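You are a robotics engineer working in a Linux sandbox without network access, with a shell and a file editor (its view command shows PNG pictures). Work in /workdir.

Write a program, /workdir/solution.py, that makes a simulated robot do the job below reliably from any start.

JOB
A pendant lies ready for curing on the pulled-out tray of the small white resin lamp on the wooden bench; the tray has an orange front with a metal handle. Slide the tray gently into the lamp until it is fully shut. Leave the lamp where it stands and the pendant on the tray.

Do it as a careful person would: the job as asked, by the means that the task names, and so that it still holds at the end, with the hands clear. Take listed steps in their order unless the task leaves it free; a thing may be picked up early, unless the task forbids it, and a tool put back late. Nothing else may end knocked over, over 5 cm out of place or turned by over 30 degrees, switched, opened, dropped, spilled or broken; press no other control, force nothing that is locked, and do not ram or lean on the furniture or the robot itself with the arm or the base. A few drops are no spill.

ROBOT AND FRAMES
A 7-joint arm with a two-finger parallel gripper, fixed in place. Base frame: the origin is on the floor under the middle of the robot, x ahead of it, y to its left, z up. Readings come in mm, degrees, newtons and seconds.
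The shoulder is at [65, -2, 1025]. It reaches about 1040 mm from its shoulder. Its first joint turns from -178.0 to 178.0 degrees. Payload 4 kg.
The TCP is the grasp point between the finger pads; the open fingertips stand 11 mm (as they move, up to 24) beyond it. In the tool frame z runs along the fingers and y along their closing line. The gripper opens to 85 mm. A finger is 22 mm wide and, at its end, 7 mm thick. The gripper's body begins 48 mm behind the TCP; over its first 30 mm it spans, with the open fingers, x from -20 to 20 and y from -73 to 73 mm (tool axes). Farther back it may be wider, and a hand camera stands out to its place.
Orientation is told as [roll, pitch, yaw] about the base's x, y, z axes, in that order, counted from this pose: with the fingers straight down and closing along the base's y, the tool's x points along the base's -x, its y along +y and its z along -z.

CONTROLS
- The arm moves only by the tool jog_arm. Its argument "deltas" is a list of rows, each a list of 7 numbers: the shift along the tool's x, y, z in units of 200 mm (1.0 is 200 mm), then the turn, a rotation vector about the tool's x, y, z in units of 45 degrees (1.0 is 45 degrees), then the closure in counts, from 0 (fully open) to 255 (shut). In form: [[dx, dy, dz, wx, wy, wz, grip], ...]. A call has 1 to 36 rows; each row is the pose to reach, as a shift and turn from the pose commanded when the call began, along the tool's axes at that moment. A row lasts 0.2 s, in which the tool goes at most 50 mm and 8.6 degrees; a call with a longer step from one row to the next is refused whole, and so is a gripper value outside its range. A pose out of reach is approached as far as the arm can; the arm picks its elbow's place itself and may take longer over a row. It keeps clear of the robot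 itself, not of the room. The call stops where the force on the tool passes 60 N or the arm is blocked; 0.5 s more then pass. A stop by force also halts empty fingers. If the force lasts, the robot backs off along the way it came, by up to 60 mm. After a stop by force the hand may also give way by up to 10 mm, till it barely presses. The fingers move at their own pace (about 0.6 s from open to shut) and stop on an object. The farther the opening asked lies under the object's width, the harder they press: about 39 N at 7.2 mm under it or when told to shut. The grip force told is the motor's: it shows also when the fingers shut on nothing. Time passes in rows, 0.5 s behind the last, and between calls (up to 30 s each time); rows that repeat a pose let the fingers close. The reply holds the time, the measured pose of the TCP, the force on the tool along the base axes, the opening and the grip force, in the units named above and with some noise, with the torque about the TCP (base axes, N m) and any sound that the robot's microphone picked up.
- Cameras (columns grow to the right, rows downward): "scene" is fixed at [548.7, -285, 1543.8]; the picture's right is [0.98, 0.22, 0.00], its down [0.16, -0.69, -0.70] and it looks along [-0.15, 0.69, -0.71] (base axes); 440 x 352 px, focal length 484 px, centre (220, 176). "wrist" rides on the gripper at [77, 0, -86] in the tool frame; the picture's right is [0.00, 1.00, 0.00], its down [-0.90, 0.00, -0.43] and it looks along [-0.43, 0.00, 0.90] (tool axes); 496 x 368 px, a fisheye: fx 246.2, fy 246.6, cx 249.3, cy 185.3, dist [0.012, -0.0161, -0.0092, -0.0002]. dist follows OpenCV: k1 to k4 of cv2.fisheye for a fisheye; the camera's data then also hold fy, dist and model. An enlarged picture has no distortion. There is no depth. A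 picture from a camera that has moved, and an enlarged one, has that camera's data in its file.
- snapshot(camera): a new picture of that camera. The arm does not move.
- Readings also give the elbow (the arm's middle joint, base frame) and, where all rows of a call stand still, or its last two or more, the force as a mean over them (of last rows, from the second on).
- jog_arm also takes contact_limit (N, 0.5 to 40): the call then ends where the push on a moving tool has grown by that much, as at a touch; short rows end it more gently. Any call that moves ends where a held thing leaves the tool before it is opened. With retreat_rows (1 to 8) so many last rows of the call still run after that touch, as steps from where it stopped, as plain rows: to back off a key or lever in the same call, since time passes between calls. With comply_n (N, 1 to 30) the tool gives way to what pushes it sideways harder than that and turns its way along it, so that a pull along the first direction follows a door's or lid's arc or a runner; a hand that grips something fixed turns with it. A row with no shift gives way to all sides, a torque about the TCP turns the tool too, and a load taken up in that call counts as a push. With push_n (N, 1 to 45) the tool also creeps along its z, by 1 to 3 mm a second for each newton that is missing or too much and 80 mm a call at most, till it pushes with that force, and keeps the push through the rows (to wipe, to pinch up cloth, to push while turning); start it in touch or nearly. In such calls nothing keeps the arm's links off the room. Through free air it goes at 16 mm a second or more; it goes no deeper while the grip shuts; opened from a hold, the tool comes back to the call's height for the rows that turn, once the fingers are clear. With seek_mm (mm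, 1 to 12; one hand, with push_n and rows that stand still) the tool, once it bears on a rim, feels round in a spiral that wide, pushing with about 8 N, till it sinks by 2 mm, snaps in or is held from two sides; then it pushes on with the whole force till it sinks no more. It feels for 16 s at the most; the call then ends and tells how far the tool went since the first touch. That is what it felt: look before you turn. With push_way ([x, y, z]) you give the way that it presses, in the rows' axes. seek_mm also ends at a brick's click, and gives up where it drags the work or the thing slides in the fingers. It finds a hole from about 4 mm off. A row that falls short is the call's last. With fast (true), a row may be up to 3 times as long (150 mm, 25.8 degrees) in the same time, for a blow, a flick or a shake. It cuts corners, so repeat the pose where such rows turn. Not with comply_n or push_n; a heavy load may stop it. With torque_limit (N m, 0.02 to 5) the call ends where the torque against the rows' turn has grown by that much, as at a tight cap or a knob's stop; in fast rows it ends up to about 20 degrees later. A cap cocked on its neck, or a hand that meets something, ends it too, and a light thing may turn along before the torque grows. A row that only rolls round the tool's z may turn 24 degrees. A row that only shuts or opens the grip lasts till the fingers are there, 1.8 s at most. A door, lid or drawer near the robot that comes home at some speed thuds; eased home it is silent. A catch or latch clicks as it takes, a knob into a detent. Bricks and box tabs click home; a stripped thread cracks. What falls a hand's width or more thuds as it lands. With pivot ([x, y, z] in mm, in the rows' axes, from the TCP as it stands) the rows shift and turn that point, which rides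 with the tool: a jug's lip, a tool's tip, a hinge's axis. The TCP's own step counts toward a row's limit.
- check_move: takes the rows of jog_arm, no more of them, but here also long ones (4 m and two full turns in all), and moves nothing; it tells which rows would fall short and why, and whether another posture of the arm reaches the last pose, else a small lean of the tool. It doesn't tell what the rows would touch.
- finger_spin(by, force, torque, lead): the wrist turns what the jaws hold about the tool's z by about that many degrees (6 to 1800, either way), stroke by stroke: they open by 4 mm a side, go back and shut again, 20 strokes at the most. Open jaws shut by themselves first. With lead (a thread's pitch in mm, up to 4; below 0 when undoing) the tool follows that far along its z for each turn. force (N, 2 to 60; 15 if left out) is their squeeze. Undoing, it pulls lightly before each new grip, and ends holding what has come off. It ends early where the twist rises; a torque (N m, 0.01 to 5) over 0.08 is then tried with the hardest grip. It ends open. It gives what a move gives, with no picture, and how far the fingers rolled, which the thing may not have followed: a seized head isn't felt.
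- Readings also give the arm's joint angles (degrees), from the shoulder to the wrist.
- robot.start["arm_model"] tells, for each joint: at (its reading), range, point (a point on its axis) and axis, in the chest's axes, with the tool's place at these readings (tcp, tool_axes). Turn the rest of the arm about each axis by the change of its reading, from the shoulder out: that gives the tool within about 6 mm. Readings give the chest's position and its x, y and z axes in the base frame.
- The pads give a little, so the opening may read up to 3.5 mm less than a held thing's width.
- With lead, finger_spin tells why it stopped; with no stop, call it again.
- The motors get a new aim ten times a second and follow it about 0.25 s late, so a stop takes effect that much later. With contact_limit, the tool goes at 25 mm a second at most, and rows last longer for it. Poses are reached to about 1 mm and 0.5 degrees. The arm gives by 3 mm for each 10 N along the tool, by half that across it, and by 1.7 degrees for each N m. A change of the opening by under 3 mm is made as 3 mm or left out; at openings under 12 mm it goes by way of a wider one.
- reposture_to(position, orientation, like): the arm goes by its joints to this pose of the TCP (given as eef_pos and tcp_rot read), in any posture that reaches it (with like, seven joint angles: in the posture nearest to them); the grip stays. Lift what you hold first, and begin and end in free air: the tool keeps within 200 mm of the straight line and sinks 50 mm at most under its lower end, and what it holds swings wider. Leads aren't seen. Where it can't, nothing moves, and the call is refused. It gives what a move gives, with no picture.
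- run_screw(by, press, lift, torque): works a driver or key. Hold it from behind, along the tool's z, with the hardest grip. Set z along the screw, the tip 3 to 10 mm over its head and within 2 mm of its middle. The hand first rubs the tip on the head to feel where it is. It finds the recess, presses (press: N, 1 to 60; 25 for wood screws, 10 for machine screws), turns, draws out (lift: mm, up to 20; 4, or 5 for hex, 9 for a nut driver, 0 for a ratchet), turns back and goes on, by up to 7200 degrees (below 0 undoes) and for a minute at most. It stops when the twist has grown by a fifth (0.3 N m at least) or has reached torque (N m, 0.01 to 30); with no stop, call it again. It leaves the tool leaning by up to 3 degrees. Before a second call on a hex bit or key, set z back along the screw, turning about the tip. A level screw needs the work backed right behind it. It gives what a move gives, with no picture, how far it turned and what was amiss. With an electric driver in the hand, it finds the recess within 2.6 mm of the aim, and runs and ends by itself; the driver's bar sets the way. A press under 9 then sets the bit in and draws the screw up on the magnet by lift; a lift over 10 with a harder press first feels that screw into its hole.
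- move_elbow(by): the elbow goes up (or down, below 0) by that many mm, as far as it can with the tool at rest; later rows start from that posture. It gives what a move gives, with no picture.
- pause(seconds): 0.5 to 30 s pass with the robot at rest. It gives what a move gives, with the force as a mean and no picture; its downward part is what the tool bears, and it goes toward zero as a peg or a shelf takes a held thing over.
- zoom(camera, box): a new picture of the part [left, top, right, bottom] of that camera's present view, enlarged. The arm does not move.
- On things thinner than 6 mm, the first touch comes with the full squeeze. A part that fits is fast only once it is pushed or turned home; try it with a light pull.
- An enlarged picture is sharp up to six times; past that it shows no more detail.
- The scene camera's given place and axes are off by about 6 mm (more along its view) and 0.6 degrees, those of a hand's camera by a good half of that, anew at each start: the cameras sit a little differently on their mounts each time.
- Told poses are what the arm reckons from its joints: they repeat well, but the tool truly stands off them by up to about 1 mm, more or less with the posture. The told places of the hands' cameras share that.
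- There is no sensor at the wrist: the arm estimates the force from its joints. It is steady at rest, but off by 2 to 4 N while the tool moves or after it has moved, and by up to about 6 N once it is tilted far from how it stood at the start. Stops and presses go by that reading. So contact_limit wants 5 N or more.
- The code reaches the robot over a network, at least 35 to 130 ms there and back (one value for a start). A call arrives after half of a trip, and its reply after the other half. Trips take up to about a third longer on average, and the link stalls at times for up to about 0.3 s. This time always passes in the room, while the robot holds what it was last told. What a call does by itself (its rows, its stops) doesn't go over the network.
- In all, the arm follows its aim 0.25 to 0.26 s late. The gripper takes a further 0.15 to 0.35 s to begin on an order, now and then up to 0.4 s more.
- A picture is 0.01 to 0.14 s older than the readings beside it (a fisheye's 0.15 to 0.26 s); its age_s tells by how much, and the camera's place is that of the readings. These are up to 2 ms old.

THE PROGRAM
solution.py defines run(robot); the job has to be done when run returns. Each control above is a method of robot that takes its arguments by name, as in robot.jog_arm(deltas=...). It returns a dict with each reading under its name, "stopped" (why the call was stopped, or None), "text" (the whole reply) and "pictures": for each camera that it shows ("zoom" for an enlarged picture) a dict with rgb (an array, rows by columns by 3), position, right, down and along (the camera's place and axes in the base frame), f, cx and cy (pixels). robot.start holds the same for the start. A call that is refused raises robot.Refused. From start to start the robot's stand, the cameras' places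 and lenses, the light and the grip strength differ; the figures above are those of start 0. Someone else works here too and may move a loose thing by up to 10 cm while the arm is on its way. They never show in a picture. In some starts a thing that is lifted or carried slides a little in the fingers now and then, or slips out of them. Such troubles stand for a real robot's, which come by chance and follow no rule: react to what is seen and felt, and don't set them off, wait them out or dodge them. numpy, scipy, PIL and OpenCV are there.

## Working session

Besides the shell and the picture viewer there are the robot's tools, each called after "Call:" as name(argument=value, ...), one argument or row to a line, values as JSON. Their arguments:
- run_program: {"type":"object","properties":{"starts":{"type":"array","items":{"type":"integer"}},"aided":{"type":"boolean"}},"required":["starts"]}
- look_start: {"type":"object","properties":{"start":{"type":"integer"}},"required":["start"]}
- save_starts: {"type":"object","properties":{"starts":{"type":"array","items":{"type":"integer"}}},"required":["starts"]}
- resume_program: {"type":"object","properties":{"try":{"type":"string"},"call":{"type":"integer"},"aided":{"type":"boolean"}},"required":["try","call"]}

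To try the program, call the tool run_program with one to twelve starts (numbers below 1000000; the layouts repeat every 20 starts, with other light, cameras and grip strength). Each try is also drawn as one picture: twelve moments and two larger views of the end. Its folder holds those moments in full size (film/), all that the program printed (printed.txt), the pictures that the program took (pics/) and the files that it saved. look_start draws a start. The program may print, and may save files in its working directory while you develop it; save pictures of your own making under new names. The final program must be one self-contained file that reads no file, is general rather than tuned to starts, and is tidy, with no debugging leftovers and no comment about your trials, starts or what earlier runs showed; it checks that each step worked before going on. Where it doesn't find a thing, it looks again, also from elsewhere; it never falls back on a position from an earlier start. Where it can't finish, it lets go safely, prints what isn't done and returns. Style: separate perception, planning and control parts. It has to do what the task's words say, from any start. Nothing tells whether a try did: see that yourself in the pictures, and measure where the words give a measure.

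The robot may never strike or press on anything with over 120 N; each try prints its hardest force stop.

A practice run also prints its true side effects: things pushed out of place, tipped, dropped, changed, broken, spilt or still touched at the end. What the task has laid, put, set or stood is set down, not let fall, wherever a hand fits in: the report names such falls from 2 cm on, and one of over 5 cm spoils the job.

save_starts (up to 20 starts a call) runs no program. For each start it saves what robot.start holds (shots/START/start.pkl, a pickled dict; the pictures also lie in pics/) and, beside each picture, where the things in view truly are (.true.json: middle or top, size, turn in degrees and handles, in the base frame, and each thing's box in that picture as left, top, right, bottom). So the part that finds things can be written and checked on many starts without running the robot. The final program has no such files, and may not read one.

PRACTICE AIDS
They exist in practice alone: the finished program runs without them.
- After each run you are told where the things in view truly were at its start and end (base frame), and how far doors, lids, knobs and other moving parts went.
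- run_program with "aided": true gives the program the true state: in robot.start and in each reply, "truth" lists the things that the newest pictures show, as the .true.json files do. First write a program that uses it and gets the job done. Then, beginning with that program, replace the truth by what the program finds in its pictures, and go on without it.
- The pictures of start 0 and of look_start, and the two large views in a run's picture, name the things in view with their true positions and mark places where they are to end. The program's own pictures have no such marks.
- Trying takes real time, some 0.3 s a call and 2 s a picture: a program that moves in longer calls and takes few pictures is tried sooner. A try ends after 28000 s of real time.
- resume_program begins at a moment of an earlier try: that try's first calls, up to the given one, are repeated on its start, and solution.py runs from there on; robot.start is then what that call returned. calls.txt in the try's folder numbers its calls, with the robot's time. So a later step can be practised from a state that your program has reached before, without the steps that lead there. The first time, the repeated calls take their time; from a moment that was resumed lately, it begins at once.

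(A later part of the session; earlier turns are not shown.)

```bash
cd /workdir; grep -v '^move' runs/004_start2/printed.txt | cut -c1-230; ls runs/004_start2 runs/004_start2/pics | head -70
```

```text
t: 14.7
eef_pos: [572.0, 234.0, 1135.2]
tcp_rot: [0.1, -20.2, -45.0]
contact_force: [0.1, 0.1, -0.1]
torque: [0.0, 0.0, 0.0]
grip_width: 85.1
grasp_force: 0.2
joint angles: [39.5, 32.0, 9.5, 50.1, 14.7, 93.3, 104.8]
elbow: [236.0, 137.9, 1380.9]
chest position: [-0.1, 0.1, 1024.7]
chest axes: [[1.0, 0.0, 0.0], [0.0, 1.0, 0.0], [0.0, 0.0, 1.0]]
taken
{'position': array([ 500.1,  306.7, 1189.6]), 'right': array([7.074e-01, 7.068e-01, 7.000e-04]), 'down': array([ 0.4928, -0.4938,  0.7164]), 'along': array([ 0.5067, -0.5064, -0.6977]), 'f': 395.6, 'cx': 248.6, 'cy': 331.0, 'age_s
t: 20.2
eef_pos: [516.0, 290.0, 930.2]
tcp_rot: [0.2, -19.9, -45.0]
contact_force: [-1.8, -0.8, 2.2]
mean force: [-1.79, -0.83, 2.19]
torque: [0.31, -0.18, 0.08]
grip_width: 0.0
grasp_force: 27.8
joint angles: [49.7, 36.0, 10.5, 81.6, 15.6, 62.2, 86.5]
elbow: [225.0, 185.8, 1364.0]
chest position: [-0.1, 0.1, 1024.7]
chest axes: [[1.0, 0.0, 0.0], [0.0, 1.0, 0.0], [0.0, 0.0, 1.0]]
  s -30 -30.971277015970752 F -0.7071067811865476
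       [('resin lamp drawer', 135.0, [604.0, 202.0, 901.0]), ('resin pendant', None, [622.0, 189.0, 897.0]), ('resin lamp start button', -0.0, [651.0, 70.0, 982.0]), ('resin pendant', None, [526.0, 17.0, 883.0]), ('resin lamp', No
  s -25 -24.25376259469859 F -0.9899494936611666
       [('resin lamp drawer', 135.0, [604.0, 202.0, 901.0]), ('resin pendant', None, [622.0, 189.0, 897.0]), ('resin lamp start button', -0.0, [651.0, 70.0, 982.0]), ('resin pendant', None, [526.0, 17.0, 883.0]), ('resin lamp', No
  s -20 -20.64751801064714 F -1.4142135623730951
       [('resin lamp drawer', 135.0, [604.0, 202.0, 901.0]), ('resin pendant', None, [622.0, 189.0, 897.0]), ('resin lamp start button', -0.0, [651.0, 70.0, 982.0]), ('resin pendant', None, [526.0, 17.0, 883.0]), ('resin lamp', No
  s -15 -14.778531726798828 F -2.687005768508881
       [('resin lamp drawer', 129.5, [608.0, 198.0, 901.0]), ('resin pendant', None, [626.0, 185.0, 897.0]), ('resin lamp start button', -0.0, [651.0, 70.0, 982.0]), ('resin pendant', None, [526.0, 17.0, 883.0]), ('resin lamp', No
  s -10 -9.828784258493036 F -0.565685424949238
       [('resin lamp drawer', 123.9, [612.0, 194.0, 901.0]), ('resin pendant', None, [630.0, 181.0, 897.0]), ('resin lamp start button', -0.0, [651.0, 70.0, 982.0]), ('resin pendant', None, [526.0, 17.0, 883.0]), ('resin lamp', No
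  s 0 -0.7071067811865476 F -1.8384776310850237
       [('resin lamp drawer', 114.6, [618.0, 188.0, 901.0]), ('resin pendant', None, [636.0, 175.0, 897.0]), ('resin lamp start button', -0.0, [651.0, 70.0, 982.0]), ('resin pendant', None, [526.0, 17.0, 883.0]), ('resin lamp', No
  s 30 30.617723625377497 F -1.9798989873223332
  s 60 59.96265504461924 F -2.899137802864845
  s 90 90.22682527940346 F -2.899137802864845
  s 100 99.77276682542188 F -2.616295090390226
       [('resin lamp drawer', 14.9, [689.0, 117.0, 901.0]), ('resin pendant', None, [707.0, 104.0, 897.0]), ('resin lamp start button', -0.0, [651.0, 70.0, 982.0]), ('resin lamp', None, [726.0, 81.0, 927.0]), ('resin pendant', Non
  s 105 105.14677836243962 F -2.3334523779156067
       [('resin lamp drawer', 9.5, [693.0, 113.0, 901.0]), ('resin pendant', None, [711.0, 100.0, 897.0]), ('resin lamp start button', -0.0, [651.0, 70.0, 982.0]), ('resin lamp', None, [726.0, 81.0, 927.0]), ('resin pendant', None
  s 108 107.8337841309485 F -2.8284271247461903
       [('resin lamp drawer', 6.9, [695.0, 112.0, 901.0]), ('resin lamp start button', -0.0, [651.0, 70.0, 982.0]), ('resin pendant', None, [713.0, 99.0, 897.0]), ('resin lamp', None, [726.0, 81.0, 927.0]), ('resin pendant', None,
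  s 110 110.09652583074548 F -2.9698484809835
       [('resin lamp drawer', 4.6, [696.0, 110.0, 901.0]), ('resin lamp start button', -0.0, [651.0, 70.0, 982.0]), ('resin pendant', None, [714.0, 97.0, 897.0]), ('resin lamp', None, [726.0, 81.0, 927.0]), ('resin pendant', None,
  s 112 112.42997820866111 F -2.4041630560342617
       [('resin lamp drawer', 2.1, [698.0, 108.0, 901.0]), ('resin lamp start button', -0.0, [651.0, 70.0, 982.0]), ('resin pendant', None, [716.0, 95.0, 897.0]), ('resin lamp', None, [726.0, 81.0, 927.0]), ('resin pendant', None,
  s 114 113.34921702420358 F -2.262741699796952
       [('resin lamp drawer', 1.7, [698.0, 108.0, 901.0]), ('resin lamp start button', -0.0, [651.0, 70.0, 982.0]), ('resin pendant', None, [716.0, 95.0, 897.0]), ('resin lamp', None, [726.0, 81.0, 927.0]), ('resin pendant', None,
  s 116 114.69271990845799 F -3.606244584051393
       [('resin lamp drawer', -0.0, [699.0, 107.0, 901.0]), ('resin lamp start button', -0.0, [651.0, 70.0, 982.0]), ('resin pendant', None, [717.0, 94.0, 897.0]), ('resin lamp', None, [726.0, 81.0, 927.0]), ('resin pendant', None
t: 41.1
eef_pos: [625.8, 181.6, 929.7]
tcp_rot: [0.3, -20.1, -44.9]
contact_force: [-2.6, 2.5, -1.3]
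torque: [-0.18, 0.0, -0.01]
grip_width: 0.0
grasp_force: 28.2
joint angles: [33.1, 39.3, 10.4, 75.5, 14.3, 59.3, 103.0]
elbow: [287.0, 141.0, 1350.1]
joints allow a turn about the tool's z of: [330.0, -90.0]
chest position: [-0.1, 0.1, 1024.7]
chest axes: [[1.0, 0.0, 0.0], [0.0, 1.0, 0.0], [0.0, 0.0, 1.0]]
heard: thud
  s 118 116.31906550518711 F -6.576093065034893
       [('resin lamp drawer', -0.0, [700.0, 105.0, 901.0]), ('resin lamp start button', -0.0, [652.0, 69.0, 982.0]), ('resin pendant', None, [718.0, 92.0, 897.0]), ('resin lamp', None, [726.0, 79.0, 927.0]), ('resin pendant', None
  s 120 119.78388873300118 F -7.636753236814713
       [('resin lamp drawer', -0.0, [702.0, 103.0, 901.0]), ('resin lamp start button', -0.0, [654.0, 66.0, 982.0]), ('resin pendant', None, [720.0, 90.0, 897.0]), ('resin lamp', None, [728.0, 77.0, 927.0]), ('resin pendant', None
  s 122 123.10729060457791 F -5.586143571373726
       [('resin lamp drawer', -0.0, [704.0, 100.0, 901.0]), ('resin lamp start button', -0.0, [656.0, 63.0, 982.0]), ('resin pendant', None, [722.0, 87.0, 897.0]), ('resin lamp', None, [731.0, 74.0, 927.0]), ('resin pendant', None
  s 124 124.94576823566295 F -5.5154328932550705
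       [('resin lamp drawer', -0.0, [706.0, 99.0, 901.0]), ('resin lamp start button', -0.0, [658.0, 62.0, 982.0]), ('resin pendant', None, [724.0, 86.0, 897.0]), ('resin lamp', None, [732.0, 73.0, 927.0]), ('resin pendant', None,
  s 126 125.08718959190023 F -5.515432893255071
       [('resin lamp drawer', -0.0, [706.0, 99.0, 901.0]), ('resin lamp start button', -0.0, [658.0, 62.0, 982.0]), ('resin pendant', None, [724.0, 86.0, 897.0]), ('resin lamp', None, [733.0, 73.0, 927.0]), ('resin pendant', None,
  s 128 127.98632739476515 F -7.0710678118654755
       [('resin lamp drawer', -0.0, [708.0, 97.0, 901.0]), ('resin lamp start button', -0.0, [660.0, 60.0, 982.0]), ('resin pendant', None, [726.0, 84.0, 897.0]), ('resin lamp', None, [734.0, 71.0, 927.0]), ('resin pendant', None,
1.61 times; it has an f, cx and cy of its own
runs/004_start2:
calls.txt
film
film.png
pics
printed.txt
solution.py

runs/004_start2/pics:
000_scene.json
000_scene.png
000_wrist.json
000_wrist.png
004_wrist.json
004_wrist.png
005_zoom.json
005_zoom.png
007_wrist.json
007_wrist.png
010_wrist.json
010_wrist.png
014_scene.json
014_scene.png
016_scene.json
016_scene.png
018_scene.json
018_scene.png
020_scene.json
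020_scene.png
022_scene.json
022_scene.png
024_scene.json
024_scene.png
030_scene.json
030_scene.png
032_scene.json
032_scene.png
034_scene.json
034_scene.png
036_scene.json
036_scene.png
038_scene.json
038_scene.png
040_scene.json
040_scene.png
042_scene.json
042_scene.png
044_scene.json
044_scene.png
046_scene.json
046_scene.png
048_scene.json
048_scene.png
050_scene.json
050_scene.png
052_scene.json
052_scene.png
054_scene.json
054_scene.png
055_wrist.json
055_wrist.png
058_wrist.json
058_wrist.png
059_zoom.json
059_zoom.png
```

View /workdir/runs/004_start2/film.png

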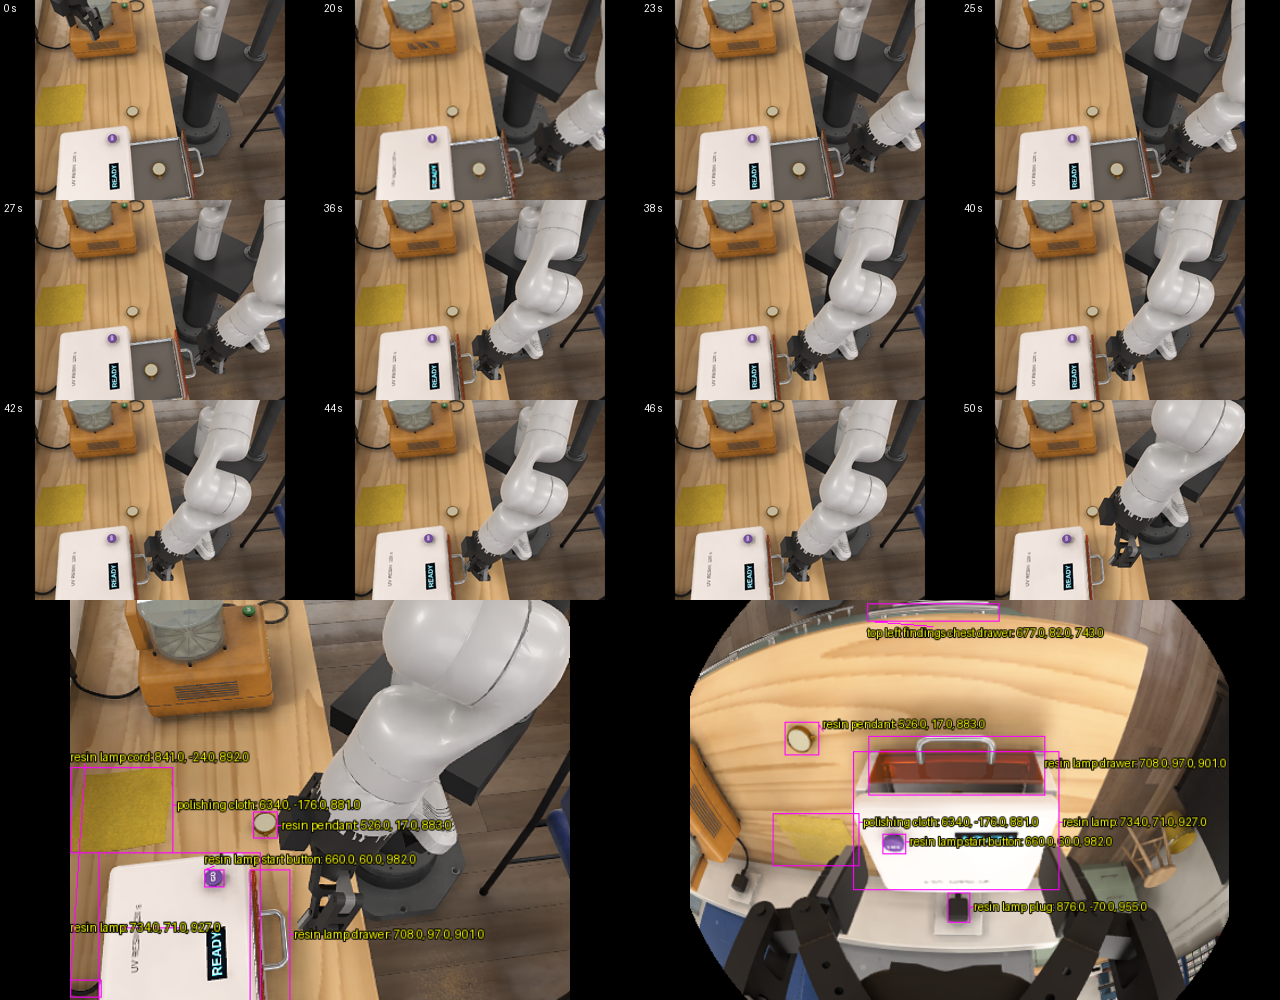

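```bash
cd /workdir; python3 -c "
import cv2,numpy as np
P='runs/004_start2/pics/'
ims=[cv2.imread(P+n+'.png') for n in ['004_wrist','005_zoom','007_wrist','010_wrist','055_wrist','059_zoom']]
print([i.shape for i in ims])
ims=[cv2.copyMakeBorder(i,0,500-i.shape[0],0,500-i.shape[1],0) for i in ims]
cv2.imwrite('dev/a.png',cv2.resize(np.vstack([np.hstack(ims[:3]),np.hstack(ims[3:])]),None,fx=1.25,fy=1.25,interpolation=cv2.INTER_CUBIC))
"; cat runs/004_start2/pics/005_zoom.json; cat runs/004_start2/calls.txt | head -8 | cut -c1-200
```

```text
[(368, 496, 3), (496, 496, 3), (368, 496, 3), (368, 496, 3), (368, 496, 3), (496, 496, 3)]
{"position": [500.1, 306.7, 1189.6], "right": [0.7074, 0.7068, 0.0007], "down": [0.4928, -0.4938, 0.7164], "along": [0.5067, -0.5064, -0.6977], "f": 395.6, "cx": 248.6, "cy": 331.0, "age_s": 0.237}1 1.4 s jog_arm
2 14.7 s reposture_to
3 14.8 s snapshot
4 14.9 s zoom
5 16.3 s jog_arm
6 16.4 s snapshot
7 17.9 s jog_arm
8 18.9 s jog_arm
```

View /workdir/dev/a.png

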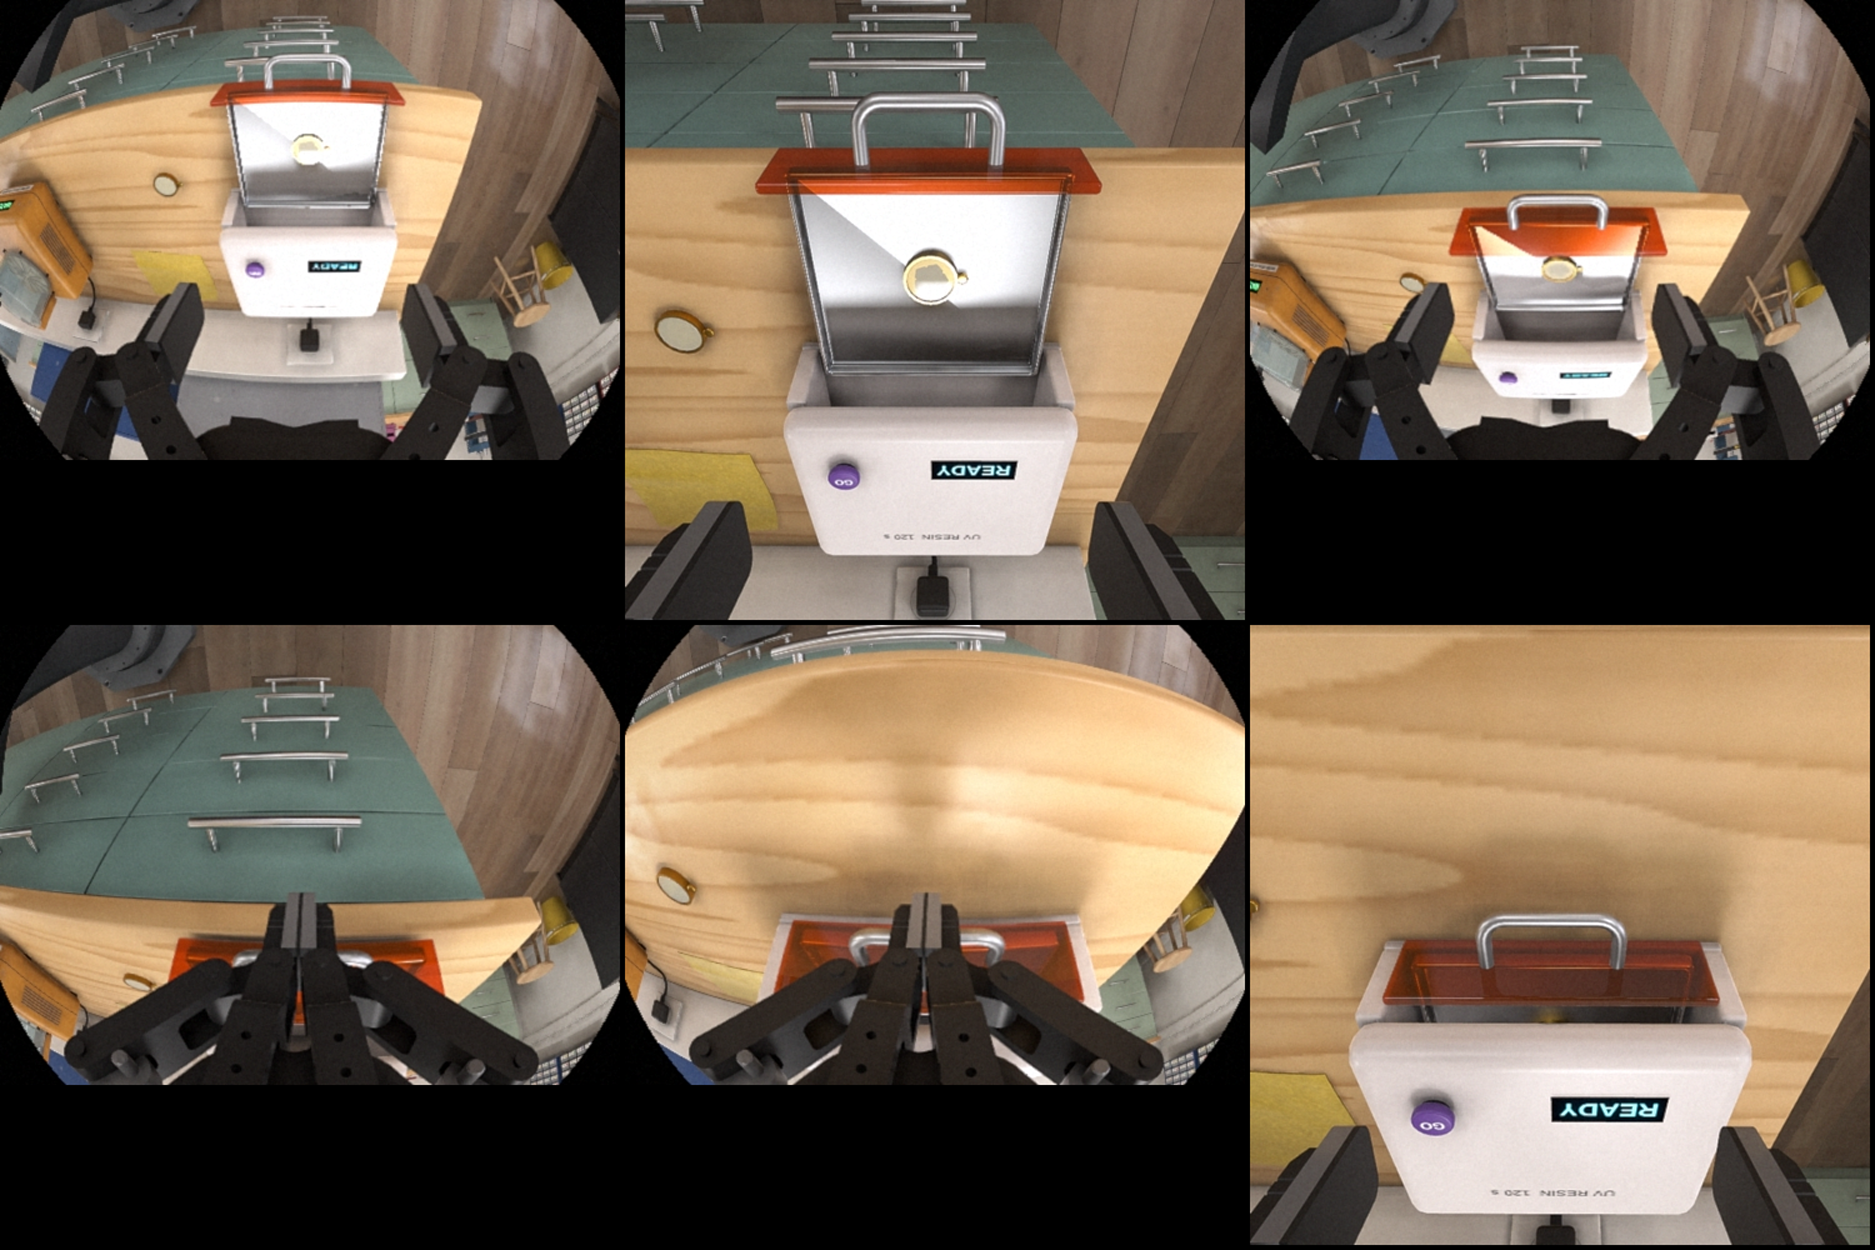

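```bash
cd /workdir; cat > solution.py <<'E'
import numpy as np, pickle, cv2
from scipy.spatial.transform import Rotation as Rot
R0=np.diag([-1.,1.,-1.]); Z=np.array([0,0,1.])
def Rof(rpy): return Rot.from_euler('xyz',rpy,degrees=True).as_matrix()@R0
def rpy(R): return [float(x) for x in Rot.from_matrix(R@R0.T).as_euler('xyz',degrees=True)]
class Arm:
    def __init__(s,robot):
        s.r=robot; s.last=robot.start; s.grip=0
    @property
    def p(s): return np.array(s.last['eef_pos'])
    @property
    def R(s): return Rof(s.last['tcp_rot'])
    def move(s,p,R=None,step=35,grip=None,**kw):
        if grip is not None: s.grip=grip
        p0,Ra=s.p,s.R
        R=Ra if R is None else R
        d=Ra.T@(np.array(p)-p0); w=Rot.from_matrix(Ra.T@R).as_rotvec(degrees=True)
        n=int(max(1,np.ceil(np.linalg.norm(d)/step),np.ceil(np.linalg.norm(w)/7)))
        rows=[[*(d*k/n/200),*(w*k/n/45),s.grip] for k in range(1,n+1)]
        rows=[[float(x) for x in r[:6]]+[int(r[6])] for r in rows]
        o=s.last=s.r.jog_arm(deltas=rows,**kw)
        if o['stopped'] or np.linalg.norm(s.p-p)>3: print('SHORT',p,o['text'])
        return o
    def rep(s,p,R):
        w=p-310*R[:,2]
        az=np.degrees(np.arctan2(w[1],w[0]-60)); yaw=rpy(R)[2]
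        s.last=s.r.reposture_to(position=[float(x) for x in p],orientation=rpy(R),like=[az,20,0,65,0,80,(360-az+yaw)%360-180])
        print('rep',s.last['t'],s.last['eef_pos'],s.last['joint angles'])
def th(o,name):
    return [t for t in o.get('truth',[]) if t['name']==name]
def view(target,dist,yaw,tilt):
    R=Rof([0,-tilt,yaw]); e=np.radians(tilt+18); y=np.radians(yaw)
    d=np.array([np.sin(e)*np.cos(y),np.sin(e)*np.sin(y),-np.cos(e)])
    return target-dist*d-R@np.array([77,0,-86.]),R
def run(robot):
    a=Arm(robot); D={}
    def snap(name,box=None,cam='wrist'):
        o=robot.zoom(camera=cam,box=box) if box else robot.snapshot(camera=cam)
        D[name]=dict(pic=o['pictures']['zoom' if box else cam],truth=o['truth'],p=a.p,R=a.R)
        return o
    dr=th(robot.start,'resin lamp drawer')[0]
    a.move([*a.p[:2],1200])
    p,R=view(np.array([700,0,950.]),480,-30,25); a.rep(p,R)
    o=snap('survey')
    dr=(th(o,'resin lamp drawer') or [dr])[0]
    h=np.array(dr['handles'][0]); u=-np.array(dr['axis']); u/=np.linalg.norm(u)
    yaw=np.degrees(np.arctan2(u[1],u[0]))
    face=h+170*u-35*Z
    p,R=view(face-45*u+60*Z,300,yaw,20); a.rep(p,R)
    snap('open_f'); snap('open',[139,40,359,260])
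    p,R2=view(face-45*u+60*Z,300,yaw+35,30); a.move(p,R2)
    snap('open_side',[139,40,359,260])
    a.move(h-u*50+Z*110,R)
    a.move(h-u*50+Z*12,R)
    snap('low_f'); snap('low',[109,130,389,340])
    a.move(h-u*50+Z*12,R,grip=255)
    a.move(h-u*25+Z*12,R)
    o=a.move(h+u*100+Z*12,R,step=5)
    s1=(a.p-h)@u
    a.move(h+u*75+Z*12,R)
    p,R=view(face-5*u+70*Z,215,yaw,20); a.move(p,R,grip=0)
    o=snap('near',[119,60,379,240]); g=th(o,'resin lamp drawer')[0]['now']; print('s1',s1,'gap',g,'sum',s1+g)
    a.move(h+u*80+Z*12,R,grip=255)
    a.move(h+u*(s1+g-7)+Z*12,R,step=3)
    rng=np.random.default_rng(int(robot.start['eef_pos'][0]*10)); st=rng.choice([0.15,0.3,0.5,0.8])
    print('step',st)
    for k in range(4):
        n=int(round(2.4/st))
        d=R.T@u*st/200
        o=a.last=robot.jog_arm(deltas=[[*[float(x) for x in d*j],0,0,0,255] for j in range(1,n+1)])
        o2=robot.snapshot(camera='wrist') 
        print('  ',round((a.p-h)@u-s1-g,2),np.round(a.p,1),o['tcp_rot'],round(np.array(o['contact_force'])@u,1),[t['now'] for t in th(o2,'resin lamp drawer')],[t['centre'] for t in th(o2,'resin lamp')],[l for l in o['text'].split('\n') if 'heard' in l])
    a.move(h+u*85+Z*12,R)
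    a.move(p,R,grip=0)
    o=snap('shut',[119,60,379,240]); print(th(o,'resin lamp drawer')[0]['now'])
    pickle.dump(D,open('data.pkl','wb'))
E
```

```text
(no output)
```

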